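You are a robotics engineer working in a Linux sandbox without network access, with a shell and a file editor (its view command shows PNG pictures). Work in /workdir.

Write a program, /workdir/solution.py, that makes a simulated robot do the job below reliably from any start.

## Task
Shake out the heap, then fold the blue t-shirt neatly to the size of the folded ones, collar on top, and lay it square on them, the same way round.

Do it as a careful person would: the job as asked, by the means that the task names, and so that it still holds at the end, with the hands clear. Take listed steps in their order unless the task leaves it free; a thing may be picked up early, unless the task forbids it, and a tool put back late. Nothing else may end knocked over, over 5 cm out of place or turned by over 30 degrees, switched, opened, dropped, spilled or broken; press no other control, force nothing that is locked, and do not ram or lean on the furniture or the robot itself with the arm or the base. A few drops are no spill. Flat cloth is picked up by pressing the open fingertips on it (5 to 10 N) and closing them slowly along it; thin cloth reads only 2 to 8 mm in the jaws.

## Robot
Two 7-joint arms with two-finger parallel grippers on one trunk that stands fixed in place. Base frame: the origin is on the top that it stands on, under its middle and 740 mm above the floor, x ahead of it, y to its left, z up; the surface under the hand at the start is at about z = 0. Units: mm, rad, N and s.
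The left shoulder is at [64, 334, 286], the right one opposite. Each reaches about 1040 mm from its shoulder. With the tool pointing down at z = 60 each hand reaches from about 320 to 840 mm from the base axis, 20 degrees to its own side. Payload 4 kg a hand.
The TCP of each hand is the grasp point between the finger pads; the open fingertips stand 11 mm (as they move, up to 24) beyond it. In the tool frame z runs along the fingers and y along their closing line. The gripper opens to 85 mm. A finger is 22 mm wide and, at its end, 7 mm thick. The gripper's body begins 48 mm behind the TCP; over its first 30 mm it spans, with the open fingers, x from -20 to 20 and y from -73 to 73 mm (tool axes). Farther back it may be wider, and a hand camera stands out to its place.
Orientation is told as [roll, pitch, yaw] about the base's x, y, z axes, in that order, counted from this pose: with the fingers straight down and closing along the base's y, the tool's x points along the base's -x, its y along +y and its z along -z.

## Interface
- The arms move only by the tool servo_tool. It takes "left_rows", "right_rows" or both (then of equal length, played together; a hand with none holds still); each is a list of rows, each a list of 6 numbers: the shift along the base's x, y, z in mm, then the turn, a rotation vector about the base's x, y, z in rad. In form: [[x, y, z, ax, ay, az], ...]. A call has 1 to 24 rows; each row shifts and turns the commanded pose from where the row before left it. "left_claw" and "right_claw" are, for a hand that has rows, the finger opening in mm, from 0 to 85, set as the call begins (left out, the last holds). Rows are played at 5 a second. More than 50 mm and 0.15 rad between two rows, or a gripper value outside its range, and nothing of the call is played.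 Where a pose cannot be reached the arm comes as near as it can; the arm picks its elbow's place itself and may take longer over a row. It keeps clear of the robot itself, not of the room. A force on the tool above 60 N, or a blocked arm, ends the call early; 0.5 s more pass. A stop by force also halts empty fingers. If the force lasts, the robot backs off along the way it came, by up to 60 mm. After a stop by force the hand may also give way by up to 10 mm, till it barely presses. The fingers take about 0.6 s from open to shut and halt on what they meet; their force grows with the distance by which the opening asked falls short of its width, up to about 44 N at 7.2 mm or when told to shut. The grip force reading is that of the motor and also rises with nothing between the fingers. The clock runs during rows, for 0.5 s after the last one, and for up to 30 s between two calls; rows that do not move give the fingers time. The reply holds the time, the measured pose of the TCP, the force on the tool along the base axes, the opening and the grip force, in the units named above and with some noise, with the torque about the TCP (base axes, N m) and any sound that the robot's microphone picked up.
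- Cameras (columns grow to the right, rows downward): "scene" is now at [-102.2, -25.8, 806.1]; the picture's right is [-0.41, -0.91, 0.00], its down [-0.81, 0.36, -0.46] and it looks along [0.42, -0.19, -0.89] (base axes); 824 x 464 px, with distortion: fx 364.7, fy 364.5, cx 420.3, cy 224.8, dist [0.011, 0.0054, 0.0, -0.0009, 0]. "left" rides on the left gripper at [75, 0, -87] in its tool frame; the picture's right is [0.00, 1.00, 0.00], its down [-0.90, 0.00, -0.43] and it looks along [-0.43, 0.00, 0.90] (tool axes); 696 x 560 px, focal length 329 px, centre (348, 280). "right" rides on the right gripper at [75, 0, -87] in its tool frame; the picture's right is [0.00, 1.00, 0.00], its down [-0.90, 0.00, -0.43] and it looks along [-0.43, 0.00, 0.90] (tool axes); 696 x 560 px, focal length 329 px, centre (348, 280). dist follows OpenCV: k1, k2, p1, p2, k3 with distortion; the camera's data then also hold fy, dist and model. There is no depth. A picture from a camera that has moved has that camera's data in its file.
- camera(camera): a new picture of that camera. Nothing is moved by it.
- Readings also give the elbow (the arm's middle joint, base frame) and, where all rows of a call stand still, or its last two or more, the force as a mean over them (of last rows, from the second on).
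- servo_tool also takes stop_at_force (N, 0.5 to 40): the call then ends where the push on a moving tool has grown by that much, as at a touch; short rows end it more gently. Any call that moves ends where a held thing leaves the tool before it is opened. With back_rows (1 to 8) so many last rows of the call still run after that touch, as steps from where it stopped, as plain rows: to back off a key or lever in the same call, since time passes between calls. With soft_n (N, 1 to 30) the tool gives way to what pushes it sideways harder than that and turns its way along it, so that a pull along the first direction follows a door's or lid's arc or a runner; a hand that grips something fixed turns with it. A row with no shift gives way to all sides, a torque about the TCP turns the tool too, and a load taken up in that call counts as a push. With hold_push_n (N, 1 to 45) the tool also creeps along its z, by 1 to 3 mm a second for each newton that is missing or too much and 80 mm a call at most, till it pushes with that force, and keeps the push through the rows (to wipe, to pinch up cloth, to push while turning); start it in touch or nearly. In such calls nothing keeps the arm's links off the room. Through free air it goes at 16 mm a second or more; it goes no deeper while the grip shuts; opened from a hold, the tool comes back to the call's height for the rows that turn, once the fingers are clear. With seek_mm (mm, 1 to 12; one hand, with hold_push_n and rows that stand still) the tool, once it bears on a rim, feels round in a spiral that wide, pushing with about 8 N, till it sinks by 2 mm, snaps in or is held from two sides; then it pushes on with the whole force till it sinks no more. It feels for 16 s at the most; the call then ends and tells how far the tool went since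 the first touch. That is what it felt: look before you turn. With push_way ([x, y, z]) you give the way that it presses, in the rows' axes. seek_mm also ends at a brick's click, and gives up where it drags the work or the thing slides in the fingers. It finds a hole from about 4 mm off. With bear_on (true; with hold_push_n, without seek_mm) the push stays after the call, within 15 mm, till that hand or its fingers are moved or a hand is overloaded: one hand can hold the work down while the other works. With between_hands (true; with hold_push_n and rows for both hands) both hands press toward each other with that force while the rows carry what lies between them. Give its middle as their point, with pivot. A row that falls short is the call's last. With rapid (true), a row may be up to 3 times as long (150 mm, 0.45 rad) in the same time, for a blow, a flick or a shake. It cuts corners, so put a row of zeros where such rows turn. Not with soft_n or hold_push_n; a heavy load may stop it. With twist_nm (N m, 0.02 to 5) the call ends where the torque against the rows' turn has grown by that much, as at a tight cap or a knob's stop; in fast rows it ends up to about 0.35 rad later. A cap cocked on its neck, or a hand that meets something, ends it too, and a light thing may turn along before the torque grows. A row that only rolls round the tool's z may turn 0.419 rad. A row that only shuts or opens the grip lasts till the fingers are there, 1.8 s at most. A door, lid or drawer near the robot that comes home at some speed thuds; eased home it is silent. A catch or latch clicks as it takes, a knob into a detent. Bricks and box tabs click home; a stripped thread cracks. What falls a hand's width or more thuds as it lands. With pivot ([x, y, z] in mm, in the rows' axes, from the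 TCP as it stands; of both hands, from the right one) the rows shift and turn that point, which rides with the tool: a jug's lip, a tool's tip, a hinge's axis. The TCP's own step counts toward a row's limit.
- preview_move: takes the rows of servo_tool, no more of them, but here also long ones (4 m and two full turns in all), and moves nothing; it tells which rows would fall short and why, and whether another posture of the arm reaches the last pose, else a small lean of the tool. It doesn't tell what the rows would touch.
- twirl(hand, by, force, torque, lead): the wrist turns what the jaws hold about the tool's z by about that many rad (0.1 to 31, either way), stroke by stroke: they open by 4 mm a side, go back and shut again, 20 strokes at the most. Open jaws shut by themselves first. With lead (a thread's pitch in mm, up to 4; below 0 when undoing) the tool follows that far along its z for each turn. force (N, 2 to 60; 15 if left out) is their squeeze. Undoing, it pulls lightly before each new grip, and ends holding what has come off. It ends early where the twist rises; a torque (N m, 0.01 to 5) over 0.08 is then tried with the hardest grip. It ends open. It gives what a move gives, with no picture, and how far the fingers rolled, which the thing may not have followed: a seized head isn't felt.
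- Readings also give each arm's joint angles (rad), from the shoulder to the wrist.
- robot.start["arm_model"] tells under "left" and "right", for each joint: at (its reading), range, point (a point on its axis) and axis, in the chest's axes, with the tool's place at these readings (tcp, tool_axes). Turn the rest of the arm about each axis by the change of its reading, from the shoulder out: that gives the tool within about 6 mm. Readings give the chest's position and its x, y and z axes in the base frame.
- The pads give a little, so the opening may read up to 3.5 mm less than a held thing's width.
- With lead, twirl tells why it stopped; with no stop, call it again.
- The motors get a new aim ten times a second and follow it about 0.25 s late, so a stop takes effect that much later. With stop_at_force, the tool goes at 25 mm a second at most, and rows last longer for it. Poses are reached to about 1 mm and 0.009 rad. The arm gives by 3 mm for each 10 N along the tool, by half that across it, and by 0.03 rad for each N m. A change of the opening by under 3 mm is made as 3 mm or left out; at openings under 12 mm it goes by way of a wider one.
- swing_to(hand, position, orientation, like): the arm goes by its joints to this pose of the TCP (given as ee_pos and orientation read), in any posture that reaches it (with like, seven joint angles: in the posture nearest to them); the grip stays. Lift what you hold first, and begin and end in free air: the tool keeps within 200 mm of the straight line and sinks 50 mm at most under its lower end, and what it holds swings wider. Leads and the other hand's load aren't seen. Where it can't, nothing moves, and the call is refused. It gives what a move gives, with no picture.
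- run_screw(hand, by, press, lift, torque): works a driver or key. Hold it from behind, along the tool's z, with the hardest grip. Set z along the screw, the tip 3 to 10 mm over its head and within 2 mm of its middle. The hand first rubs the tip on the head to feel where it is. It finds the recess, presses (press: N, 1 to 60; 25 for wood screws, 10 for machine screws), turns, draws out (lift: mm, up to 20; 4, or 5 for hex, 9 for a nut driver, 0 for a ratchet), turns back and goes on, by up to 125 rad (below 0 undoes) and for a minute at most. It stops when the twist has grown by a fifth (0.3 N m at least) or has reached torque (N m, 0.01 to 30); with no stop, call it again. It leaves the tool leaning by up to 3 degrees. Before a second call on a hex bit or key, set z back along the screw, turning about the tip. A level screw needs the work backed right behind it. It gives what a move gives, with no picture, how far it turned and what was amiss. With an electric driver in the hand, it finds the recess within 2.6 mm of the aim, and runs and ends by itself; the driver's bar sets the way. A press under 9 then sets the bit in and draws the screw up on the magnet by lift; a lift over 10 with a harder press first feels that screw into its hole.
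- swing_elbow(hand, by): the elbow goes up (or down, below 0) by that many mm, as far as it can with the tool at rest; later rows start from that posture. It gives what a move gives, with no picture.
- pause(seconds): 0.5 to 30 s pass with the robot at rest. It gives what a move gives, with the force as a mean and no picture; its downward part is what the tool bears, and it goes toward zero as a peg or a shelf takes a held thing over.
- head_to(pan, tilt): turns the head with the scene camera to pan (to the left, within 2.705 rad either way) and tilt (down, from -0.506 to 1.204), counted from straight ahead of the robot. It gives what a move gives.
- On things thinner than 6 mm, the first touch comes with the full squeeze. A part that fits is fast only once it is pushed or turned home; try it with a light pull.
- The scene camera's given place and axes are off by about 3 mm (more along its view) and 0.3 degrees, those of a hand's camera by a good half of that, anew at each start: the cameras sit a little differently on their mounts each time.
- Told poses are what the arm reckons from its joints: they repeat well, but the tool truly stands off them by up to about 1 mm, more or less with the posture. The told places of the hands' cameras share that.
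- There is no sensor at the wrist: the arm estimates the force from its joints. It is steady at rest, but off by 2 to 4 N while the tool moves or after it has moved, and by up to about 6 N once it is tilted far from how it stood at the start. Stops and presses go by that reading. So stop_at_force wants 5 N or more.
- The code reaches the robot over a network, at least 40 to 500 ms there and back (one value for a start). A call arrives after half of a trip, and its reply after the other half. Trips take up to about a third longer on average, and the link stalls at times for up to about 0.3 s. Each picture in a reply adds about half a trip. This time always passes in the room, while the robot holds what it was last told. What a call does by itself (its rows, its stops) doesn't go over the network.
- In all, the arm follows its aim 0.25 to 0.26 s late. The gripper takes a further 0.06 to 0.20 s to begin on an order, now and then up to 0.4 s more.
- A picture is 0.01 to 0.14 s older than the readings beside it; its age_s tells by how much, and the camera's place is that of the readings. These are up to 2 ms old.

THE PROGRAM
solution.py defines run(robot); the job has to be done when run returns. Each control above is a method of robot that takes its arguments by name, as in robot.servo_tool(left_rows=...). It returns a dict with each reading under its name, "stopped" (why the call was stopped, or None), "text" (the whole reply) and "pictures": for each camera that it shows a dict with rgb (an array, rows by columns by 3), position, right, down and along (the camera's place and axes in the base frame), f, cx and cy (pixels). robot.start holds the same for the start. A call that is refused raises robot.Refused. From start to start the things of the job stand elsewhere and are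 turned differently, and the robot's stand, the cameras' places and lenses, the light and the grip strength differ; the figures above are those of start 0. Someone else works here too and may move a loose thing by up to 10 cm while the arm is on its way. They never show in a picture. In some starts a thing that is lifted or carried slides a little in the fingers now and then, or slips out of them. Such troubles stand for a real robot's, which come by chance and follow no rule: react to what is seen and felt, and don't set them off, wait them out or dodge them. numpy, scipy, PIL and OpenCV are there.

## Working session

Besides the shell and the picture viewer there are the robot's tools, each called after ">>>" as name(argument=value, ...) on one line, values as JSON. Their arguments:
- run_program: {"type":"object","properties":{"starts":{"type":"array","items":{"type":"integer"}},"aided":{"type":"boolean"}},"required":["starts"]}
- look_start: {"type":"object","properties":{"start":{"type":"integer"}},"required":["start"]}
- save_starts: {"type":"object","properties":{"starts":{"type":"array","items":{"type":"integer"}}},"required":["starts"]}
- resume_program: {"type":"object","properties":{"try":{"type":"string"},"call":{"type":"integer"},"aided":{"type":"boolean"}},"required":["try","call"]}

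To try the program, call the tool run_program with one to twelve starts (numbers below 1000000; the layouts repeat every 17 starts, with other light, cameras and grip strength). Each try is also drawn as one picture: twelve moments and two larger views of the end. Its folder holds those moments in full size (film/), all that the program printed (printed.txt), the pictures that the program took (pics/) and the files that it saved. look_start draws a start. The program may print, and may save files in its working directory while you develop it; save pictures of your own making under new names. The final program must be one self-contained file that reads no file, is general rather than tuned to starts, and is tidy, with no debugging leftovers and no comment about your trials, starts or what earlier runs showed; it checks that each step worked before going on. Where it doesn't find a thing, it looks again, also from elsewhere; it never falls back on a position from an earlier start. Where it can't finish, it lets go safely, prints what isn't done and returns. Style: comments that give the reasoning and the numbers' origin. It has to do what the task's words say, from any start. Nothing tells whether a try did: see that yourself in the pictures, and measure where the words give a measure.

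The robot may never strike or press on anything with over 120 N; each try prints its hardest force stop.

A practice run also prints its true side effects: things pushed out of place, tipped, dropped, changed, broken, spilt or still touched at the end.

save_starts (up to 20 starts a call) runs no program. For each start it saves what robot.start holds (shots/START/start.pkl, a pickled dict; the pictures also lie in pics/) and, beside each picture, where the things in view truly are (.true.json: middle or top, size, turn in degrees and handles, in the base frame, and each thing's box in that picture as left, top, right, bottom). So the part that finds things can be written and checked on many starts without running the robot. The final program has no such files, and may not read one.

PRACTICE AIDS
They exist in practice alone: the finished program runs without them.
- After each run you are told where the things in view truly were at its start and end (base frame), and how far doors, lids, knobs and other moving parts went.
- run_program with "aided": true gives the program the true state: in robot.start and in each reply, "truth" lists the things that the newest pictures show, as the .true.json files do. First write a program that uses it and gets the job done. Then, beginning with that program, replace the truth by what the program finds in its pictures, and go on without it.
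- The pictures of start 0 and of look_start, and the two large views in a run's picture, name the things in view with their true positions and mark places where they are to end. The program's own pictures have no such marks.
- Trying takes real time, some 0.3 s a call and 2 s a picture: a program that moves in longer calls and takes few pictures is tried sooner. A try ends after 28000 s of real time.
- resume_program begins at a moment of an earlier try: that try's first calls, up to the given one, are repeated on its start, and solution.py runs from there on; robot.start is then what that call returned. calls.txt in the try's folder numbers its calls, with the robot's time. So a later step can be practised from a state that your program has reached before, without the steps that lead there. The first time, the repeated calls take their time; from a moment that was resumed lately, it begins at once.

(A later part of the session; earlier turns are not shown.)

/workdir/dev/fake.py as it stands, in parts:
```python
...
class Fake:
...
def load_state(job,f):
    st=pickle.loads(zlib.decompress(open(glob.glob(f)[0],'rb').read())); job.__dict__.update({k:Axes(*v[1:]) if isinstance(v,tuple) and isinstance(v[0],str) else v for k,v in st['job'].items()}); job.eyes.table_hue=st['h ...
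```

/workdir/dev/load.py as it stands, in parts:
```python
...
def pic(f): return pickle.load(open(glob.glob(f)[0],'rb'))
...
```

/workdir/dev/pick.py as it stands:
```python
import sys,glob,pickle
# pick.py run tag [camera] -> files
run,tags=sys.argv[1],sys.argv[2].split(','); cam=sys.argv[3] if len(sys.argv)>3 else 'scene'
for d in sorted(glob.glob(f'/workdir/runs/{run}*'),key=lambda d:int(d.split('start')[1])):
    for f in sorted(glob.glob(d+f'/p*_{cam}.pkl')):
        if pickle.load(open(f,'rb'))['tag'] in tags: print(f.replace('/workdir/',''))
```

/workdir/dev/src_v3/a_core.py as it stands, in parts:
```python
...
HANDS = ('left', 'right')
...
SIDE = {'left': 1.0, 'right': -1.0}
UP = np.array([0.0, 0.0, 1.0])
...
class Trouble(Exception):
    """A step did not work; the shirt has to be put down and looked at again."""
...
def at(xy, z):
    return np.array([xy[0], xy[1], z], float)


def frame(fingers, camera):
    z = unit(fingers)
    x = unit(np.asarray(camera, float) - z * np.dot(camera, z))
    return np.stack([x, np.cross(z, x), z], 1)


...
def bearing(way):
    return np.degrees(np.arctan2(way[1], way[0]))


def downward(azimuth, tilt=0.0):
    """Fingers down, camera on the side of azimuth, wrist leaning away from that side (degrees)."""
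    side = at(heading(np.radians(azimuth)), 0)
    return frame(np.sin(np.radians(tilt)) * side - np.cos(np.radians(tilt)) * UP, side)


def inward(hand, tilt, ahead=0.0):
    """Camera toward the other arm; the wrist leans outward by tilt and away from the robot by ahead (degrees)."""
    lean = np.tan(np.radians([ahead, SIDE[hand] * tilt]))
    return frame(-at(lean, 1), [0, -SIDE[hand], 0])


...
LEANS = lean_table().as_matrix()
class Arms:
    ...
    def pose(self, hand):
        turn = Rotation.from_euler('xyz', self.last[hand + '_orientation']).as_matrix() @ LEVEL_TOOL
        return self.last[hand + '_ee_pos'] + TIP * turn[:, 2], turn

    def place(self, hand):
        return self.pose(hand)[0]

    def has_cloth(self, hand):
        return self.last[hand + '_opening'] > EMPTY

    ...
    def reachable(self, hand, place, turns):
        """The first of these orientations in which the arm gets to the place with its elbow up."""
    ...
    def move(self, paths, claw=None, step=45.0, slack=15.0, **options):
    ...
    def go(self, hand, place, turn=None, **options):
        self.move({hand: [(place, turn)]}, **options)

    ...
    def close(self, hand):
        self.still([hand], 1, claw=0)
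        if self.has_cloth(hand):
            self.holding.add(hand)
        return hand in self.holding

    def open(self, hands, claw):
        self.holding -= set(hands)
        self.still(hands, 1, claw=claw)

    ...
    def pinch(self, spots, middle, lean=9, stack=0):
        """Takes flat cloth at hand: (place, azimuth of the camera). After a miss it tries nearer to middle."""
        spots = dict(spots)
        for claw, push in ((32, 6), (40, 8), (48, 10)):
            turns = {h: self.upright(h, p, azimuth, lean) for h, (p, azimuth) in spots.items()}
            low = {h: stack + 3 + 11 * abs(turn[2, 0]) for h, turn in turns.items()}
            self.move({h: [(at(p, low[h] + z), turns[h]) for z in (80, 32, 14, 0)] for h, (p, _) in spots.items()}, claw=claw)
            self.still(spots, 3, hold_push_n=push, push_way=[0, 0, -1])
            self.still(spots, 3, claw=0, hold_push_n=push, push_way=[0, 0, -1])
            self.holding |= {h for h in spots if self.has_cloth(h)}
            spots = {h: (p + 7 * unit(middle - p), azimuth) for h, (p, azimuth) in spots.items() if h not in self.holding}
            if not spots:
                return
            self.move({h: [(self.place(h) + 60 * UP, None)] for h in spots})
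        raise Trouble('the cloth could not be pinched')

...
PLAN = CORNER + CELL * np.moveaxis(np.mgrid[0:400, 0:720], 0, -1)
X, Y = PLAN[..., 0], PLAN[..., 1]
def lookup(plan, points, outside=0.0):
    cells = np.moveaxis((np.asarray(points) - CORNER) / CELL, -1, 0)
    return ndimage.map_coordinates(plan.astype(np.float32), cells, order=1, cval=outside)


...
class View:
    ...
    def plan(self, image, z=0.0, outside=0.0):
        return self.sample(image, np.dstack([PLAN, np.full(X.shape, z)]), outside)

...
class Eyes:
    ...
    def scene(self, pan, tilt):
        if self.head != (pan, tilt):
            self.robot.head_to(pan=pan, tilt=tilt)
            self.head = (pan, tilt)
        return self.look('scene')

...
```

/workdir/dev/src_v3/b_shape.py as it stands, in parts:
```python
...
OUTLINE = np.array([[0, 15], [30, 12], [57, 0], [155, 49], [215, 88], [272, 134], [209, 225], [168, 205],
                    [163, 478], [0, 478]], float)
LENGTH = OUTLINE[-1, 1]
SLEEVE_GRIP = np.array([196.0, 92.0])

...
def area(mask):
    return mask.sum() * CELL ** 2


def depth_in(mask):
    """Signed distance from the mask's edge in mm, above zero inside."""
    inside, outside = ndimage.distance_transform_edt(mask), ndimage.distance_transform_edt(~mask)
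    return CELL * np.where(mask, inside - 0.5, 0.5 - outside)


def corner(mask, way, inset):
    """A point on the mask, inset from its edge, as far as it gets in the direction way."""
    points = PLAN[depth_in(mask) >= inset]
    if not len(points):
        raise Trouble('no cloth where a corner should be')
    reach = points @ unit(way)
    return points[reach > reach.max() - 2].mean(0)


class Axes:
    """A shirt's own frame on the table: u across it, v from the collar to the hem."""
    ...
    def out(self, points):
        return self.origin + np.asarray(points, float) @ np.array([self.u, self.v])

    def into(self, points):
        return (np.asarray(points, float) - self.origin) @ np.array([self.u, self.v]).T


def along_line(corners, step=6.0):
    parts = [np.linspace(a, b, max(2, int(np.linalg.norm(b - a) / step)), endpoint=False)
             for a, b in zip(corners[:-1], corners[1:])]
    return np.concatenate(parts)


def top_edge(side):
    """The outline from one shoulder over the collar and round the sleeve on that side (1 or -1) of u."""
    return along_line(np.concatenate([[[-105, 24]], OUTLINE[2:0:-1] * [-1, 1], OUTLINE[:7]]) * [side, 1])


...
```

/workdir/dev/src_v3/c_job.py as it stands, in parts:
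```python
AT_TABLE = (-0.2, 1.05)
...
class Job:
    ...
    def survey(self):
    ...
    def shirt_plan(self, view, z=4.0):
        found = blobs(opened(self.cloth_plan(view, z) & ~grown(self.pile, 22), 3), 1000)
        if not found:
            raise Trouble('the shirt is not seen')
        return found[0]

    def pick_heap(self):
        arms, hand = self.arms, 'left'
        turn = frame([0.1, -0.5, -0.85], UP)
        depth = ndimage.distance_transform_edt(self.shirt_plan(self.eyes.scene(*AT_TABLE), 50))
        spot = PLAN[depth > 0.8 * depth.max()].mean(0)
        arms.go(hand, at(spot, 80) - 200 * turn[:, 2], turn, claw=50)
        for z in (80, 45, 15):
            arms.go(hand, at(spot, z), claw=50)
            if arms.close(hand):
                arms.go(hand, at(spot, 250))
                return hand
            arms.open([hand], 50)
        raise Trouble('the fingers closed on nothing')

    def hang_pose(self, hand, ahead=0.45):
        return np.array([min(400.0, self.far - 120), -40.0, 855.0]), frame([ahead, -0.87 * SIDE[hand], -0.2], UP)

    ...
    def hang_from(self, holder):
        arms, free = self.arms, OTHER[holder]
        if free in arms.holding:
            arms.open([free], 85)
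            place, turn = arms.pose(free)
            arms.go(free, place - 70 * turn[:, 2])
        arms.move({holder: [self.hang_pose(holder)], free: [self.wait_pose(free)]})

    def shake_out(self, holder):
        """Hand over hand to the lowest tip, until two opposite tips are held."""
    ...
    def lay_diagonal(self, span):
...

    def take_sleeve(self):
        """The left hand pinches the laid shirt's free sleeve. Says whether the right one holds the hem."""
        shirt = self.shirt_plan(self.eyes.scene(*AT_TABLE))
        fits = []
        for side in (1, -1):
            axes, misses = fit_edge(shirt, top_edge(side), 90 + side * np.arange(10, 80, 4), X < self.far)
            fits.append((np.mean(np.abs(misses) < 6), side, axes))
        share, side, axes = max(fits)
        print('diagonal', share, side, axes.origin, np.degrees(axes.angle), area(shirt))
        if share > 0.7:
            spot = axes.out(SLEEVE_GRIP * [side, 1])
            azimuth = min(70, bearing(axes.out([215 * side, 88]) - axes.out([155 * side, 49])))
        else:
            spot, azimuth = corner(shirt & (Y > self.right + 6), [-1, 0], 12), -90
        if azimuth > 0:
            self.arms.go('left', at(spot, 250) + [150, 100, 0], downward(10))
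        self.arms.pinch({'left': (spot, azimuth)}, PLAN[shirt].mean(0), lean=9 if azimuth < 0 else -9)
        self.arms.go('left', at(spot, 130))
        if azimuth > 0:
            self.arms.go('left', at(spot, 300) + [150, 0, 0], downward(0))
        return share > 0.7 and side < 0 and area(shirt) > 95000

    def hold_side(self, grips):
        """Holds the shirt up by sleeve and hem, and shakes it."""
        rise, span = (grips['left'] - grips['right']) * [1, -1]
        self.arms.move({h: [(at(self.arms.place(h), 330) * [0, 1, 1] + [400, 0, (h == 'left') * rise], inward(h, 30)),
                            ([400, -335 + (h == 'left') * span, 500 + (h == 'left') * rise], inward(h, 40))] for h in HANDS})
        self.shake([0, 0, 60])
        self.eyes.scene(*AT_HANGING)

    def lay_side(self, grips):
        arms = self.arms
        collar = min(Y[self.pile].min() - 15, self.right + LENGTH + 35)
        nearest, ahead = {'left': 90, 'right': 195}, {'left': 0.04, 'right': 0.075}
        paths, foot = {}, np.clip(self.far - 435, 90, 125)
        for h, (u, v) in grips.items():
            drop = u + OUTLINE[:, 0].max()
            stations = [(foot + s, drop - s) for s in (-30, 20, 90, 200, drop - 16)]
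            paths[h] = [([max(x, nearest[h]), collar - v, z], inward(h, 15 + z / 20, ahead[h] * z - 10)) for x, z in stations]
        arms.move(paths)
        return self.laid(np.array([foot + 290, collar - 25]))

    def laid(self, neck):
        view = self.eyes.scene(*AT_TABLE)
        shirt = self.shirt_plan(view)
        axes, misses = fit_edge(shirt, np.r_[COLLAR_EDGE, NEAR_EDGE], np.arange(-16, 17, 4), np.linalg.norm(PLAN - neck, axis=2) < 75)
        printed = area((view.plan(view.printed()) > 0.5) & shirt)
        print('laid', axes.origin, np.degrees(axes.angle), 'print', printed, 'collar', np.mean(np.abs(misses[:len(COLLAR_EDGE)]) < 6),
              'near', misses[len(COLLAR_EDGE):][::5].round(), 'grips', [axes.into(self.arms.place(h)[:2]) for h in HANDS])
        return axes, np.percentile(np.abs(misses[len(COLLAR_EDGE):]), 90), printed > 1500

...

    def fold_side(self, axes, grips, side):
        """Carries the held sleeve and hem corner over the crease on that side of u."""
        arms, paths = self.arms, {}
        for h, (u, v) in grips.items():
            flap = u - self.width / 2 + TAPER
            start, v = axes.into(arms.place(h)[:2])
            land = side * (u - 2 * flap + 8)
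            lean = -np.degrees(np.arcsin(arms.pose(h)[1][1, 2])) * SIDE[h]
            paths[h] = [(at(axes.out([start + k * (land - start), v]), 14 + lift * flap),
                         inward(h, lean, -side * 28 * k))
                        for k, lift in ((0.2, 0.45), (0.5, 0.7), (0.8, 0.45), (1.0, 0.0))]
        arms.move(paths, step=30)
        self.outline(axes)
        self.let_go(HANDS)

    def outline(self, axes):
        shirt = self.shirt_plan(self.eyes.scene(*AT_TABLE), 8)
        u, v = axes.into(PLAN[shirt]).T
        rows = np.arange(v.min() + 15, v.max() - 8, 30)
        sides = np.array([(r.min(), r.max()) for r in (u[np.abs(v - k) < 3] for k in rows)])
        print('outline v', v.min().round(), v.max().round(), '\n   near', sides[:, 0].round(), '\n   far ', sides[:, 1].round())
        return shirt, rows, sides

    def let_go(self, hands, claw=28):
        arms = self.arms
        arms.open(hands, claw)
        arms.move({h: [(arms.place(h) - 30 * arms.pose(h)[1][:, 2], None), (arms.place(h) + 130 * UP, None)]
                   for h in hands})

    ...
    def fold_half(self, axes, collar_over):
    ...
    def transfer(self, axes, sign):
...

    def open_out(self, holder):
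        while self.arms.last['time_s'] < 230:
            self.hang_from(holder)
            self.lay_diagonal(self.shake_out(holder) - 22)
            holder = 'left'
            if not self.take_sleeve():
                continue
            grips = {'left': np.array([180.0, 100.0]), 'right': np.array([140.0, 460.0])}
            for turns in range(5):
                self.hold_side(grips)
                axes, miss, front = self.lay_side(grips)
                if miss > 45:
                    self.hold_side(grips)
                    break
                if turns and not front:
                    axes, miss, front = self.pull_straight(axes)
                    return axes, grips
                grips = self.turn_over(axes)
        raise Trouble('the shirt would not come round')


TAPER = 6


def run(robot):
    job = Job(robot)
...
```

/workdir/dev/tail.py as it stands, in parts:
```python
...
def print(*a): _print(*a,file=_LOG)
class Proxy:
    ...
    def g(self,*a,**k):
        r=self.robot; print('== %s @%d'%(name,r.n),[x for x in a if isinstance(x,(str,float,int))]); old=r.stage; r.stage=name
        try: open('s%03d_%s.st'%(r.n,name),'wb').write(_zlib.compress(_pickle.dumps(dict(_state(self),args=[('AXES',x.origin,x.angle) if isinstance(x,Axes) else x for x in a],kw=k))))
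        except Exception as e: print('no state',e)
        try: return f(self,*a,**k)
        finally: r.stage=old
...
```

View /tmp/a.png

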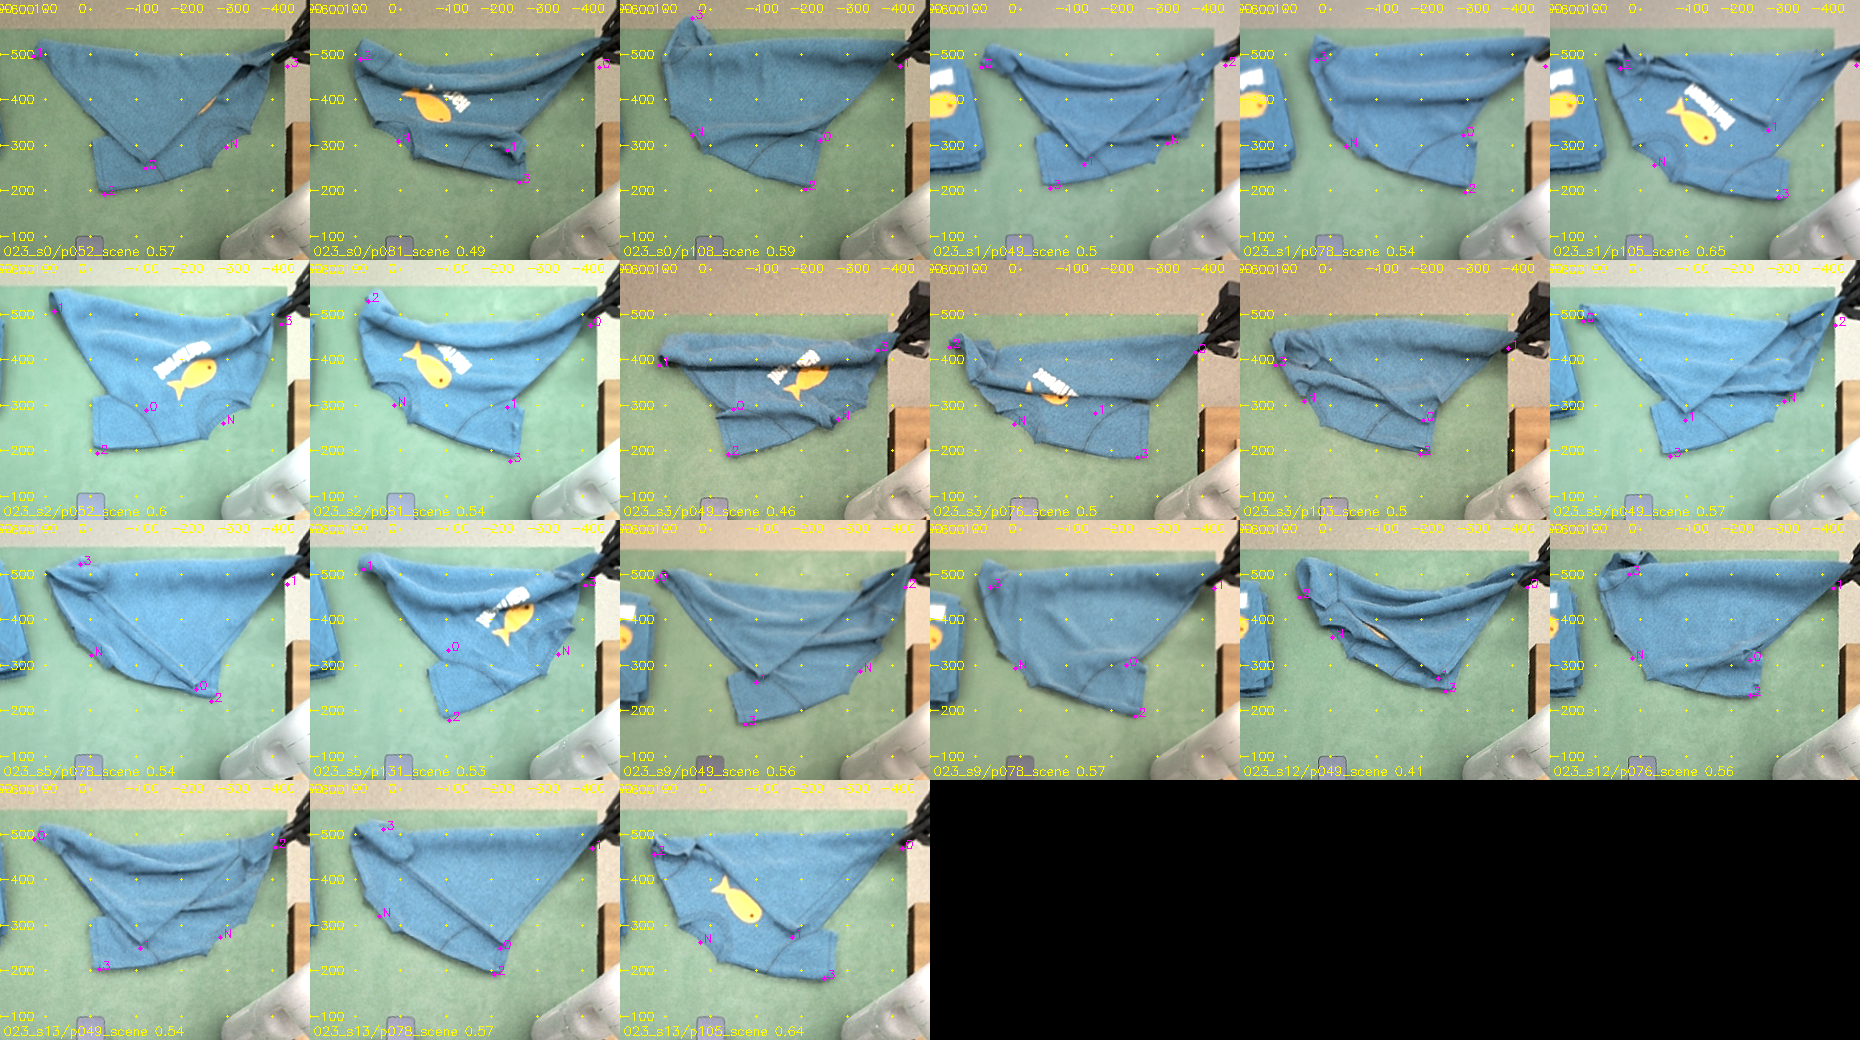

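```bash
cd /workdir && python3 - <<'E'
f='src/b_shape.py'; s=open(f).read()
i=s.index('def top_edge')
s=s[:i]+'''SLEEVE_EDGE = along_line(np.concatenate([[[90, 16]], OUTLINE[3:6], [[235, 188]]]), 4.0)
COLLAR_EDGE = along_line(np.concatenate([[[-140, 42]], OUTLINE[2:0:-1] * [-1, 1], OUTLINE[:3], [[95, 19]]]), 3.0)
NEAR_EDGE = along_line(np.array([[-167, 250], [-163, LENGTH], [60, LENGTH]]))


def fit_edge(mask, points, angles, anchor, region):
    """Lays points of the outline along the mask's edge. Gives their frame and how far each one misses it."""
    depth = depth_in(mask)
    inner = points + 12 * (np.array([0, 150]) - points) / np.linalg.norm([0, 150] - points, axis=1, keepdims=True)
    places = PLAN[::2, ::2][((np.abs(depth) < 5) & region)[::2, ::2]]
    if not len(places):
        raise Trouble('the shirt has no edge where it was laid')
    found = []
    for angle in np.radians(angles):
        turned = Axes([0, 0], angle)
        origins = places - turned.out(anchor)
        miss = np.minimum(np.abs(lookup(depth, origins[:, None] + turned.out(points), -99)), 15).mean(1)
        miss += 15 * (lookup(depth, origins[:, None] + turned.out(inner), -99) < 0).mean(1)
        found.append((miss.min(), *origins[miss.argmin()], 100 * angle))
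    rough = np.array(min(found)[1:])

    def placed(shift):
        return Axes((rough + shift)[:2], (rough + shift)[2] / 100)

    def misses(shift):
        return lookup(depth, placed(shift).out(points), -99)
    shift = optimize.least_squares(misses, np.ones(3), loss='cauchy', f_scale=3, diff_step=0.1).x
    return placed(shift), misses(shift)


def free_sleeve(shirt):
    """The sleeve that hangs nearest to the robot: how well it fits, its side of u and the shirt's frame."""
    fits = []
    for side in (1, -1):
        axes, misses = fit_edge(shirt, SLEEVE_EDGE * [side, 1], 90 + side * np.arange(15, 72, 4),
                                OUTLINE[5] * [side, 1], X < X[shirt].min() + 50)
        fits.append((np.minimum(np.abs(misses), 15).mean(), side, axes))
    return min(fits)


'''
s=s.replace("SLEEVE_GRIP = np.array([196.0, 92.0])","SLEEVE_GRIP = np.array([208.0, 98.0])")
open(f,'w').write(s)
E
cat dev/load.py; cat > /tmp/t2.py <<'E'
exec(open('/workdir/dev/fake.py').read())
import subprocess
for f in subprocess.getoutput('python3 dev/pick.py 022 take_sleeve; python3 dev/pick.py 023 take_sleeve').split():
    d=f.rsplit('/',1)[0]; s=int(d.split('start')[1]); job=Job(Fake(s))
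    st=load_state(job,d+'/s008_pick_heap.st')
    p=pickle.load(open(f,'rb')); v=View(p,job.eyes.table_hue['scene']); shirt=job.shirt_plan(v)
    miss,side,axes=free_sleeve(shirt); t=np.array(p['truth']['own_corners'])[:,:2]
    tip=axes.out(OUTLINE[5]*[side,1]); g=axes.out(SLEEVE_GRIP*[side,1])
    hold=np.argmin(np.linalg.norm(t-p['hands']['right'][0][:2],axis=1))
    print(f[5:-10],'miss %.1f'%miss,side,'OK ' if (hold<2)==(side<0) else 'BAD','tip err',(t[2:][np.argmin(np.linalg.norm(t[2:]-tip,axis=1))]-tip).round(),'hem dist %.0f'%np.linalg.norm(t[:2]-g,axis=1).min(),'depth %.0f'%lookup(depth_in(shirt),g[None])[0],'ang %.0f'%np.degrees(axes.angle),area(shirt))
E
python3 /tmp/t2.py
```

```text
import sys,pickle,glob,zlib,cv2,numpy as np
sys.path.insert(0,'/workdir/dev')
exec(''.join(open(f).read() for f in sorted(glob.glob('/workdir/src/*.py'))),globals())
def pic(f): return pickle.load(open(glob.glob(f)[0],'rb'))
class _R: start=pickle.load(open('/workdir/shots/0/start.pkl','rb'))Traceback (most recent call last):
  File "/tmp/t2.py", line 5, in <module>
    st=load_state(job,d+'/s008_pick_heap.st')
  File "<string>", line 48, in load_state
zlib.error: Error -5 while decompressing data: incomplete or truncated stream
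```

```bash
cd /workdir && cat >> dev/fake.py <<'E'
def surveyed(d):
    s=int(d.split('start')[1]); job=Job(Fake(s)); job.robot.verbose=False
    seq=iter(sorted(glob.glob(d+'/p*.pkl'))); job.robot.camera=lambda camera:{'pictures':{camera:pic(next(seq))}}
    import io,contextlib
    with contextlib.redirect_stdout(io.StringIO()): job.survey()
    return job
import functools,subprocess
surveyed=functools.lru_cache(None)(surveyed)
def picks(run,tags,cam='scene'): return subprocess.getoutput(f'python3 /workdir/dev/pick.py {run} {tags} {cam}').split()
E
cat > /tmp/t2.py <<'E'
exec(open('/workdir/dev/fake.py').read())
for f in picks('022','take_sleeve')+picks('023','take_sleeve'):
    job=surveyed(f.rsplit('/',1)[0])
    p=pickle.load(open(f,'rb')); v=View(p,job.eyes.table_hue['scene']); shirt=job.shirt_plan(v)
    miss,side,axes=free_sleeve(shirt); t=np.array(p['truth']['own_corners'])[:,:2]
    tip=axes.out(OUTLINE[5]*[side,1]); g=axes.out(SLEEVE_GRIP*[side,1])
    hold=np.argmin(np.linalg.norm(t-p['hands']['right'][0][:2],axis=1))
    print(f[5:-10],'miss %.1f'%miss,side,'OK ' if (hold<2)==(side<0) else 'BAD','tip err',(t[2:][np.argmin(np.linalg.norm(t[2:]-tip,axis=1))]-tip).round(),'hem dist %.0f'%np.linalg.norm(t[:2]-g,axis=1).min(),'depth %.0f'%lookup(depth_in(shirt),g[None])[0],'ang %.0f'%np.degrees(axes.angle),area(shirt))
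E
python3 /tmp/t2.py
```

```text
022_start0/p052 miss 1.5 1 OK  tip err [111. 123.] hem dist 68 depth 11 ang 159 57348.0
022_start0/p079 miss 3.6 1 OK  tip err [ 20. -24.] hem dist 171 depth 18 ang 133 119744.0
022_start0/p106 miss 0.9 -1 OK  tip err [-3.  6.] hem dist 81 depth 12 ang 37 106544.0
022_start1/p049 miss 0.9 1 OK  tip err [  2. -15.] hem dist 50 depth 13 ang 132 96880.0
022_start1/p076 miss 1.2 -1 OK  tip err [-4.  7.] hem dist 23 depth 11 ang 39 98312.0
022_start1/p103 miss 1.1 -1 OK  tip err [-5.  6.] hem dist 59 depth 11 ang 50 111920.0
022_start1/p141 miss 2.4 -1 OK  tip err [2. 9.] hem dist 87 depth 13 ang 47 105980.0
022_start2/p052 miss 0.6 1 OK  tip err [-8. -9.] hem dist 150 depth 11 ang 136 131876.0
022_start2/p079 miss 2.0 -1 OK  tip err [-14.   7.] hem dist 14 depth 11 ang 54 72812.0
022_start2/p121 miss 0.8 1 OK  tip err [-11.  -7.] hem dist 40 depth 10 ang 135 78980.0
022_start2/p148 miss 1.8 -1 OK  tip err [-7. 12.] hem dist 77 depth 13 ang 28 92392.0
022_start3/p109 miss 4.2 1 OK  tip err [  40. -161.] hem dist 80 depth 8 ang 128 74264.0
022_start3/p151 miss 3.7 1 OK  tip err [  2. -84.] hem dist 73 depth 12 ang 129 60932.0
022_start3/p178 miss 1.3 -1 OK  tip err [10. 21.] hem dist 167 depth 11 ang 44 105180.0
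022_start3/p216 miss 1.0 -1 OK  tip err [ 0. 19.] hem dist 94 depth 11 ang 44 101324.0
022_start5/p049 miss 0.9 1 OK  tip err [ -4. -16.] hem dist 73 depth 11 ang 139 117896.0
022_start5/p076 miss 1.5 -1 OK  tip err [-3. -2.] hem dist 49 depth 12 ang 23 90620.0
022_start5/p103 miss 0.9 -1 OK  tip err [-6.  8.] hem dist 67 depth 12 ang 49 118848.0
022_start5/p141 miss 0.8 -1 OK  tip err [-4.  5.] hem dist 84 depth 11 ang 36 112384.0
022_start6/p049 miss 2.5 -1 BAD tip err [  33. -111.] hem dist 65 depth 11 ang 4 68484.0
022_start6/p076 miss 1.6 1 OK  tip err [17. -2.] hem dist 67 depth 14 ang 133 97052.0
022_start6/p103 miss 0.8 -1 OK  tip err [ 5. 15.] hem dist 50 depth 11 ang 32 82024.0
022_start6/p156 miss 4.9 1 OK  tip err [  1. -11.] hem dist 89 depth 6 ang 148 76732.0
022_start7/p049 miss 0.9 1 OK  tip err [  6. -13.] hem dist 31 depth 12 ang 139 93864.0
022_start7/p076 miss 1.1 -1 OK  tip err [5. 2.] hem dist 37 depth 13 ang 39 93496.0
022_start7/p129 miss 1.8 1 OK  tip err [ 7. -7.] hem dist 142 depth 14 ang 152 105800.0
022_start7/p156 miss 3.4 1 BAD tip err [ 141. -103.] hem dist 54 depth 11 ang 172 68132.0
022_start9/p049 miss 1.0 1 OK  tip err [  0. -13.] hem dist 63 depth 11 ang 141 102008.0
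022_start9/p076 miss 1.0 -1 OK  tip err [-0.  3.] hem dist 11 depth 11 ang 34 97056.0
022_start9/p114 miss 1.1 -1 OK  tip err [ 2. 11.] hem dist 98 depth 11 ang 44 102692.0
022_start9/p152 miss 1.3 -1 OK  tip err [2. 9.] hem dist 112 depth 13 ang 41 119444.0
022_start10/p052 miss 0.8 1 OK  tip err [ -1. -16.] hem dist 110 depth 11 ang 136 107100.0
022_start10/p079 miss 5.2 -1 OK  tip err [ 47. -69.] hem dist 66 depth 4 ang 46 62988.0
022_start10/p121 miss 1.7 1 OK  tip err [ -1. -10.] hem dist 20 depth 3 ang 148 55104.0
022_start10/p148 miss 3.1 -1 OK  tip err [ 119. -207.] hem dist 105 depth 12 ang 13 63904.0
022_start12/p049 miss 1.2 -1 OK  tip err [-3. 16.] hem dist 72 depth 6 ang 53 99836.0
022_start12/p087 miss 1.0 -1 OK  tip err [ 1. 14.] hem dist 234 depth 12 ang 40 96640.0
022_start12/p125 miss 1.1 -1 OK  tip err [ 1. 14.] hem dist 98 depth 12 ang 42 98256.0
022_start13/p063 miss 0.7 1 OK  tip err [-1. -9.] hem dist 81 depth 11 ang 139 114800.0
022_start13/p090 miss 1.1 -1 OK  tip err [2. 7.] hem dist 92 depth 12 ang 36 98480.0
022_start13/p128 miss 1.0 -1 OK  tip err [ 1. 11.] hem dist 241 depth 12 ang 38 100248.0
022_start13/p166 miss 1.1 -1 OK  tip err [-0.  7.] hem dist 96 depth 11 ang 40 113296.0
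022_start16/p049 miss 0.8 1 OK  tip err [  2. -17.] hem dist 115 depth 9 ang 141 119252.0
022_start16/p076 miss 1.6 1 BAD tip err [ 95. -61.] hem dist 67 depth 18 ang 173 80292.0
022_start16/p103 miss 1.2 1 OK  tip err [  5. -15.] hem dist 130 depth 12 ang 135 111832.0
022_start16/p130 miss 4.3 -1 OK  tip err [ 26. -53.] hem dist 72 depth 4 ang 32 65740.0
023_start0/p052 miss 0.7 1 OK  tip err [ -3. -12.] hem dist 44 depth 10 ang 136 107932.0
023_start0/p081 miss 1.8 -1 OK  tip err [-4.  4.] hem dist 59 depth 11 ang 44 93088.0
023_start0/p108 miss 1.0 -1 OK  tip err [-3.  9.] hem dist 120 depth 11 ang 39 113660.0
023_start1/p049 miss 0.9 1 OK  tip err [ -5. -16.] hem dist 34 depth 11 ang 135 90228.0
023_start1/p078 miss 1.2 -1 OK  tip err [-8.  7.] hem dist 109 depth 11 ang 41 105076.0
023_start1/p105 miss 0.7 -1 OK  tip err [ 6. 13.] hem dist 142 depth 11 ang 48 117960.0
023_start2/p052 miss 0.8 1 OK  tip err [-11.  -9.] hem dist 85 depth 10 ang 128 112400.0
023_start2/p081 miss 1.1 -1 OK  tip err [-10.   9.] hem dist 97 depth 10 ang 39 99128.0
023_start3/p049 miss 0.9 1 OK  tip err [ 6. -2.] hem dist 96 depth 10 ang 142 86860.0
023_start3/p076 miss 1.3 -1 OK  tip err [ 3. 16.] hem dist 92 depth 14 ang 48 94880.0
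023_start3/p103 miss 0.8 -1 OK  tip err [-1. 18.] hem dist 78 depth 11 ang 43 97388.0
023_start5/p049 miss 1.0 1 OK  tip err [ -2. -17.] hem dist 55 depth 11 ang 141 105544.0
023_start5/p078 miss 1.6 -1 OK  tip err [-8.  4.] hem dist 32 depth 9 ang 42 105252.0
023_start5/p131 miss 0.8 1 OK  tip err [ -5. -13.] hem dist 126 depth 11 ang 148 100452.0
023_start9/p049 miss 0.8 1 OK  tip err [  2. -15.] hem dist 75 depth 11 ang 139 104584.0
023_start9/p078 miss 1.2 -1 OK  tip err [-1.  3.] hem dist 95 depth 11 ang 39 111944.0
023_start12/p049 miss 1.6 -1 OK  tip err [ 2. 13.] hem dist 39 depth 13 ang 38 76440.0
023_start12/p076 miss 1.0 -1 OK  tip err [ 6. 14.] hem dist 87 depth 12 ang 47 110772.0
023_start13/p049 miss 0.9 1 OK  tip err [  1. -14.] hem dist 45 depth 12 ang 131 100300.0
023_start13/p078 miss 1.0 -1 OK  tip err [-0.  9.] hem dist 74 depth 10 ang 34 109792.0
023_start13/p105 miss 1.2 -1 OK  tip err [ 5. 16.] hem dist 81 depth 11 ang 48 117880.0
```

```bash
cd /workdir && python3 - <<'E'
f='src/b_shape.py'; s=open(f).read()
s=s.replace('''def corner(mask, way, inset):
    """A point on the mask, inset from its edge, as far as it gets in the direction way."""
    points = PLAN[depth_in(mask) >= inset]''','''def corner(mask, region, way, inset):
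    """A point of the mask in the region, inset from its edge, as far as it gets in the direction way."""
    points = PLAN[(depth_in(mask) >= inset) & region]''')
s=s.replace("[[95, 19]]]), 3.0)","[[95, 19]]]))")
open(f,'w').write(s)

f='src/a_core.py'; s=open(f).read()
s=s.replace("self.holding |= {h for h in spots if self.has_cloth(h)}","self.holding |= {h for h in spots if self.last[h + '_opening'] > 1.5}")
s=s.replace("""            self.move({h: [(self.place(h) + 60 * UP, None)] for h in spots})
""","""            self.open(spots, claw)
            self.move({h: [(self.place(h) + 60 * UP, None)] for h in spots})
""")
open(f,'w').write(s)

f='src/c_job.py'; s=open(f).read()
def repl(a,b,new):
    global s
    i=s.index(a); j=s.index(b,i); s=s[:i]+new+s[j:]
repl("    def pick_heap","    def hang_pose",'''    def pick_heap(self):
        arms = self.arms
        depth = ndimage.distance_transform_edt(self.shirt_plan(self.eyes.scene(*AT_TABLE), 50))
        spot = PLAN[depth > 0.8 * depth.max()].mean(0)
        hand = 'right' if spot[1] < 0 else 'left'
        turn = arms.reachable(hand, at(spot, 15), inward(hand, 0, 20) @ LEANS)
        arms.go(hand, at(spot, 250) + [120, 0, 0], turn, claw=50)
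        for z in (60, 35, 12):
            arms.go(hand, at(spot, z), turn, claw=50)
            if arms.close(hand):
                arms.go(hand, at(spot, 250) + [60, 0, 0])
                return hand
            arms.open([hand], 50)
        raise Trouble('the fingers closed on nothing')

''')
repl("    def take_sleeve","    def hold_side",'''    def take_sleeve(self):
        """The left hand pinches the laid shirt's free sleeve. Says whether the right one holds the hem."""
        shirt = self.shirt_plan(self.eyes.scene(*AT_TABLE))
        miss, side, axes = free_sleeve(shirt)
        found = miss < 2.6 and 25 < side * (np.degrees(axes.angle) - 90) < 70
        print('diagonal', miss, side, axes.origin, np.degrees(axes.angle), area(shirt))
        if found:
            spot = axes.out(SLEEVE_GRIP * [side, 1])
            azimuth = min(70, bearing(axes.out([215 * side, 88]) - axes.out([155 * side, 49])))
        else:
            spot, azimuth = corner(shirt, Y > self.right + 15, [-1, 0], 12), -90
        if azimuth > 0:
            self.arms.go('left', at(spot, 250) + [150, 100, 0], downward(10))
        self.arms.pinch({'left': (spot, azimuth)}, PLAN[shirt].mean(0), lean=9 if azimuth < 0 else -9)
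        self.arms.go('left', at(spot, 130))
        if azimuth > 0:
            self.arms.go('left', at(spot, 300) + [150, 0, 0], downward(0))
        return found and side < 0 and area(shirt) > 75000

''')
s=s.replace("drop = u + OUTLINE[:, 0].max()","drop = u + OUTLINE[:, 0].max() + 12")
s=s.replace("for s in (-30, 20, 90, 200, drop - 16)]","for s in (-35, 20, 90, 200, drop - 16)]")
s=s.replace("return self.laid(np.array([foot + 290, collar - 25]))","return self.laid(Axes([foot + 280, collar - 15], 0))")
repl("    def laid","    def fold_side",'''    def laid(self, guess):
        """Finds the laid shirt's frame, how far its edges are off a flat shirt's, and whether the print shows."""
        view = self.eyes.scene(*AT_TABLE)
        shirt = self.shirt_plan(view)
        near = np.linalg.norm(PLAN - guess.out(NEAR_CORNER), axis=2) < 110
        axes, _ = fit_edge(shirt, np.r_[COLLAR_EDGE, NEAR_EDGE], np.arange(-16, 17, 4), NEAR_CORNER, near)
        depth = depth_in(shirt)
        misses = [np.percentile(np.abs(lookup(depth, axes.out(edge), -99)), 85)
                  for edge in (NEAR_EDGE, COLLAR_EDGE, SLEEVE_EDGE * [-1, 1])]
        printed = area((view.plan(view.printed()) > 0.5) & shirt)
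        print('laid', axes.origin, round(np.degrees(axes.angle), 1), 'print', printed, 'near/collar/sleeve', np.round(misses),
              'grips', [axes.into(self.arms.place(h)[:2]) for h in HANDS])
        return axes, misses, printed > 1500

    def pull_straight(self, axes):
        """Drags the laid shirt out as far as the table allows, and square to it."""
        arms = self.arms
        ends = axes.out([[0, 0], [0, LENGTH]])[:, 0]
        goal = Axes([max(self.far - 30 - self.width / 2, ends.max() + 5), axes.origin[1]], 0)
        arms.move({h: [(at(goal.out(axes.into(arms.place(h)[:2])), 16), None)] for h in HANDS})
        return self.laid(goal)

    def take_near_side(self, axes, at_tip):
        """Pinches the near sleeve, at its tip or on its top edge, and the near hem corner."""
        shirt = self.shirt_plan(self.eyes.scene(*AT_TABLE)) & (Y > self.right + 4)
        v = axes.into(PLAN)[..., 1]
        sleeve = (v < 230) if at_tip else (np.abs(v - SLEEVE_GRIP[1]) < 3)
        spots = {'left': corner(shirt, sleeve & (X > 135), -axes.u - 0.3 * axes.v, 14 if at_tip else 11),
                 'right': corner(shirt, v > 300, -axes.u + axes.v, 12)}
        self.arms.pinch({h: (spots[h], bearing(SIDE[h] * axes.v)) for h in HANDS}, axes.out([0, 300]), 9 if at_tip else 21)
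        print('near', {h: axes.into(self.arms.place(h)[:2]) for h in HANDS})

    def turn_over(self, axes):
        arms = self.arms
        arms.move({h: [(at(arms.place(h), 60), None), ([self.far - 45, arms.place(h)[1], 50], None)] for h in HANDS})
        self.let_go(HANDS, 50)
        self.take_near_side(axes, False)
        return {h: np.array([-axes.into(arms.place(h)[:2])[0], v]) for h, v in zip(HANDS, (SLEEVE_GRIP[1], LENGTH - 14))}

''')
repl("    def fold_side","    def outline",'''    def fold_side(self, axes, side):
        """Carries the held sleeve and hem corner over the crease on that side of u."""
        arms, paths = self.arms, {}
        for h in HANDS:
            start, v = axes.into(arms.place(h)[:2])
            flap = abs(start) - (self.width / 2 - TAPER[h])
            land = start - side * (2 * flap - 10)
            lean = -np.degrees(np.arcsin(arms.pose(h)[1][1, 2])) * SIDE[h]
            paths[h] = [(at(axes.out([start + k * (land - start), v]), 14 + lift * flap),
                         inward(h, lean, (0 if side > 0 else 28) * k))
                        for k, lift in ((0.2, 0.45), (0.5, 0.7), (0.8, 0.45), (1.0, 0.0))]
        arms.move(paths, step=30)
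        self.outline(axes)
        self.let_go(HANDS)

''')
repl("    def open_out","TAPER = 6",'''    def open_out(self, holder):
        while self.arms.last['time_s'] < 330:
            self.hang_from(holder)
            self.lay_diagonal(self.shake_out(holder) - 22)
            holder = 'left'
            if not self.take_sleeve():
                continue
            grips = {'left': SLEEVE_GRIP, 'right': np.array([155.0, 453.0])}
            for turns in range(6):
                self.hold_side(grips)
                axes, misses, front = self.lay_side(grips)
                if misses[0] > 45:
                    self.hold_side(grips)
                    break
                if turns and not front and max(misses) < 25:
                    axes, misses, front = self.pull_straight(axes)
                    if max(misses) < 16:
                        return axes
                if self.arms.last['time_s'] > 380:
                    break
                grips = self.turn_over(axes)
        raise Trouble('the shirt would not come round')


''')
s=s[:s.index("TAPER = 6")]+'''TAPER = {'left': 8, 'right': 14}


def run(robot):
    job = Job(robot)
    job.survey()
    axes = job.open_out(job.pick_heap())
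    job.fold_side(axes, 1)
    job.take_near_side(axes, True)
    job.fold_side(axes, -1)
    job.transfer(job.fold_half(axes, False), 1)
'''
open(f,'w').write(s)
f='src/b_shape.py'; s=open(f).read()
s=s.replace("NEAR_EDGE = along_line(np.array([[-167, 250], [-163, LENGTH], [60, LENGTH]]))","NEAR_CORNER = OUTLINE[8] * [-1, 1]\nNEAR_EDGE = along_line(np.array([[-167, 250], NEAR_CORNER, [60, LENGTH]]))")
open(f,'w').write(s)
E
cat > /tmp/t2.py <<'E'
exec(open('/workdir/dev/fake.py').read())
for f in picks('023','lay_side,pull_straight')+picks('022','lay_open'):
    job=surveyed(f.rsplit('/',1)[0])
    p=pickle.load(open(f,'rb')); job.robot.camera=lambda camera:{'pictures':{camera:p}}
    collar = min(Y[job.pile].min() - 15, job.right + LENGTH + 35); foot=np.clip(job.far - 435, 90, 125)
    print(f[5:-10],p['truth']['neck'],end=' ')
    try: job.laid(Axes([foot+(280 if '023' in f else 320),collar-15],0))
    except Trouble as e: print(e)
job=Job(Fake(3)); seq=iter(sorted(glob.glob('runs/023_start3/p*.pkl'))); job.robot.camera=lambda camera:{'pictures':{camera:pic(next(seq))}}
job.survey(); job.hang_from(job.pick_heap())
E
python3 /tmp/t2.py | cut -c1-150
```

```text
023_start0/p120 [397.0, 60.0, 2.0] laid [378.8  69.5] 8.2 print 9396.0 near/collar/sleeve [ 2.  7. 25.] grips [array([  40.9, -291.3]), array([ 12.1, 
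023_start1/p117 [384.0, 21.0, 6.0] laid [389.4  76.2] 4.3 print 0.0 near/collar/sleeve [ 2. 49. 44.] grips [array([ -27.5, -176.1]), array([ 39. , 560
023_start1/p132 [378.0, -36.0, 2.0] laid [444.8  51.9] -9.8 print 8308.0 near/collar/sleeve [18. 39. 30.] grips [array([-128.2, -178.6]), array([115.3
023_start2/p093 [395.0, 53.0, 15.0] laid [387.9  74.4] 6.6 print 0.0 near/collar/sleeve [ 2. 29. 21.] grips [array([  33. , -275.8]), array([ 18.2, 56
023_start2/p108 [360.0, 60.0, 2.0] laid [363.8  69.4] 0.6 print 9628.0 near/collar/sleeve [ 2.  4. 56.] grips [array([  28.5, -282.4]), array([100.2, 
023_start2/p123 [378.0, 37.0, 2.0] laid [462.9  55.6] -18.0 print 0.0 near/collar/sleeve [ 6. 19. 18.] grips [array([-161.6, -259.3]), array([172. , 5
023_start2/p125 [397.0, 32.0, 2.0] laid [477.   60.9] -2.2 print 0.0 near/collar/sleeve [ 7. 16. 10.] grips [array([ -98.7, -287.8]), array([ 13.3, 54
023_start3/p115 [353.0, 82.0, 2.0] laid [343.3  82.4] 9.9 print 9072.0 near/collar/sleeve [ 2.  4. 16.] grips [array([ -12.4, -353.7]), array([ 27.7, 
023_start3/p130 [303.0, 18.0, 2.0] laid [330.4 125.4] 3.3 print 0.0 near/collar/sleeve [ 4. 77. 45.] grips [array([ -42.9, -306.2]), array([104.5, 612
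023_start5/p090 [374.0, 34.0, 5.0] the shirt has no edge where it was laid
023_start9/p090 [395.0, 62.0, 2.0] laid [398.8  63.5] 1.6 print 9340.0 near/collar/sleeve [ 9. 12. 25.] grips [array([ -61.2, -224.6]), array([ 56.1, 
023_start9/p105 [345.0, 55.0, 4.0] laid [357.4  66.7] -0.2 print 0.0 near/collar/sleeve [ 3.  7. 57.] grips [array([ -26.8, -219.6]), array([114.6, 54
023_start9/p107 [423.0, 59.0, 3.0] laid [434.5  68.2] -0.9 print 0.0 near/collar/sleeve [ 2.  4. 55.] grips [array([-106.5, -216.5]), array([ 44.1, 54
023_start12/p088 [389.0, 52.0, 2.0] laid [381.7  57.2] 5.3 print 9040.0 near/collar/sleeve [ 3.  5. 28.] grips [array([ -13.1, -235.6]), array([ 38.5,
023_start12/p103 [336.0, 44.0, 2.0] laid [375.5  62.7] -1.8 print 0.0 near/collar/sleeve [ 5. 21. 35.] grips [array([ -35.8, -226.9]), array([111.8, 5
023_start12/p105 [418.0, 49.0, 2.0] laid [456.3  62.3] -5.3 print 0.0 near/collar/sleeve [ 5. 17. 35.] grips [array([-130. , -217.2]), array([ 64. , 5
023_start13/p117 [381.0, 66.0, 2.0] laid [378.6  76.7] 3.7 print 0.0 near/collar/sleeve [ 3.  5. 17.] grips [array([  10.8, -267.7]), array([ 55.3, 56
023_start13/p132 [367.0, 51.0, 2.0] laid [458.5  75. ] -2.2 print 9636.0 near/collar/sleeve [92. 37. 40.] grips [array([ -96.8, -266. ]), array([ 33. 
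022_start0/p118 [431.0, 68.0, 2.0] laid [415.   79.5] 2.1 print 9364.0 near/collar/sleeve [ 2.  7. 21.] grips [array([ -27. , -285.2]), array([ 34.6, 
022_start1/p115 [433.0, 28.0, 3.0] laid [406.1  65.6] 12.2 print 0.0 near/collar/sleeve [ 2. 32. 27.] grips [array([ -16.9, -191.9]), array([-53.2, 54
022_start1/p153 [449.0, 41.0, 2.0] laid [448.2  57.4] 0.4 print 9872.0 near/collar/sleeve [ 6.  8. 13.] grips [array([ -97.9, -192.9]), array([ 17.8, 
022_start3/p190 [389.0, 97.0, 2.0] laid [395.   97.9] 3.0 print 0.0 near/collar/sleeve [ 2.  6. 16.] grips [array([-107.3, -336.8]), array([ 44.2, 581
022_start3/p228 [383.0, 111.0, 2.0] laid [364.5 107. ] 2.9 print 9136.0 near/collar/sleeve [ 3.  9. 26.] grips [array([ -78., -326.]), array([ 75.4, 5
022_start5/p115 [442.0, 63.0, 2.0] laid [434.3  80.2] 5.4 print 0.0 near/collar/sleeve [ 2.  7. 21.] grips [array([ -34.1, -231.4]), array([-17.3, 561
022_start5/p153 [441.0, 64.0, 2.0] laid [433.4  75.8] 5.2 print 9864.0 near/collar/sleeve [ 2.  9. 44.] grips [array([ -33.9, -235.6]), array([-13.5, 
022_start6/p115 [393.0, -7.0, 36.0] the shirt has no edge where it was laid
022_start7/p088 [397.0, 29.0, 5.0] the shirt has no edge where it was laid
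022_start9/p088 [420.0, 38.0, 7.0] the shirt has no edge where it was laid
022_start9/p126 [433.0, 58.0, 2.0] laid [421.4  77.2] 7.7 print 0.0 near/collar/sleeve [ 3. 14. 35.] grips [array([ -61.3, -219.3]), array([-26.1, 558
022_start9/p164 [434.0, 62.0, 2.0] laid [419.3  68.3] 5.6 print 8512.0 near/collar/sleeve [ 1.  8. 24.] grips [array([ -66. , -225.7]), array([ -3.3, 
022_start12/p061 [415.0, 30.0, 2.0] the shirt has no edge where it was laid
022_start12/p099 [427.0, 47.0, 2.0] laid [415.7  51.4] 6.4 print 9340.0 near/collar/sleeve [ 2.  5. 17.] grips [array([ -41.7, -245.4]), array([ -5.3,
022_start12/p137 [428.0, 68.0, 2.0] laid [444.5  77.2] -4.3 print 0.0 near/collar/sleeve [2. 7. 9.] grips [array([-113.3, -205.4]), array([ 67.2, 553.
022_start13/p102 [432.0, 63.0, 4.0] laid [426.7  79.6] 3.8 print 0.0 near/collar/sleeve [ 3.  7. 19.] grips [array([ -37., -269.]), array([  6.1, 561.
022_start13/p140 [426.0, 64.0, 2.0] laid [407.   75.9] 5.3 print 9100.0 near/collar/sleeve [ 3.  8. 25.] grips [array([ -10.1, -271.7]), array([ 11.7,
022_start13/p178 [416.0, 55.0, 2.0] laid [413.1  73.3] 4.8 print 0.0 near/collar/sleeve [ 8.  9. 15.] grips [array([ -18. , -274.8]), array([ 10. , 55
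   swing l [470. 338. 353.] [-0.6  0.3 -0.5  1.4 -0.2  1.5  1.7] sw 11
   swing r [ 470. -488.  353.] [-0.8  0.5 -0.4  1.2 -0.1  1.6  2. ] sw -14
table 500.0 -388.0 fill [0.9 0.7] [(array([270., 374.]), array([220., 252.]), np.float64(1.5707963267948966)), (array([ 183.3, -180. ]), array([160.7,
   l 5 [270. 433. 341.] fingers [  0. -17. -98.] q [-1.  -0.1 -0.3  1.9 -0.2  1.5  2.3] sw -3 gap 660 
pile [278. 387.] -1.4033418597069752e-14 218.0 252.0 25.0 0.9552330691542044 [ 35.4 -12.6]
   r 9 [ 306. -160.  273.] fingers [-34.   0. -94.] q [-0.1  0.3 -0.7  1.7 -0.   1.4  1. ] sw -14 gap 471 
   r 5 [ 186. -160.   83.] fingers [-34.   0. -94.] q [ 0.2  0.5 -0.6  2.3  0.1  0.6  0.7] sw -18 gap 443 
   r 1 [ 186. -160.   83.] fingers [-34.   0. -94.] q [ 0.2  0.5 -0.6  2.3  0.1  0.6  0.7] sw -18 gap 443 
   r 5 [ 246. -160.  273.] fingers [-34.   0. -94.] q [-0.1  0.2 -0.7  1.9 -0.1  1.4  1. ] sw -10 gap 448 
   l 15 [475. 274. 420.] fingers [ 20. -98.  -0.] q [-0.9  0.6 -0.4  1.8 -1.2  1.7  2.4] sw 14 gap 464 
   r 15 [369. -61. 860.] fingers [ 45.  87. -20.] q [-0.5 -0.1 -0.3  0.9 -1.3  1.5  0.7] sw 11 gap 464 
```

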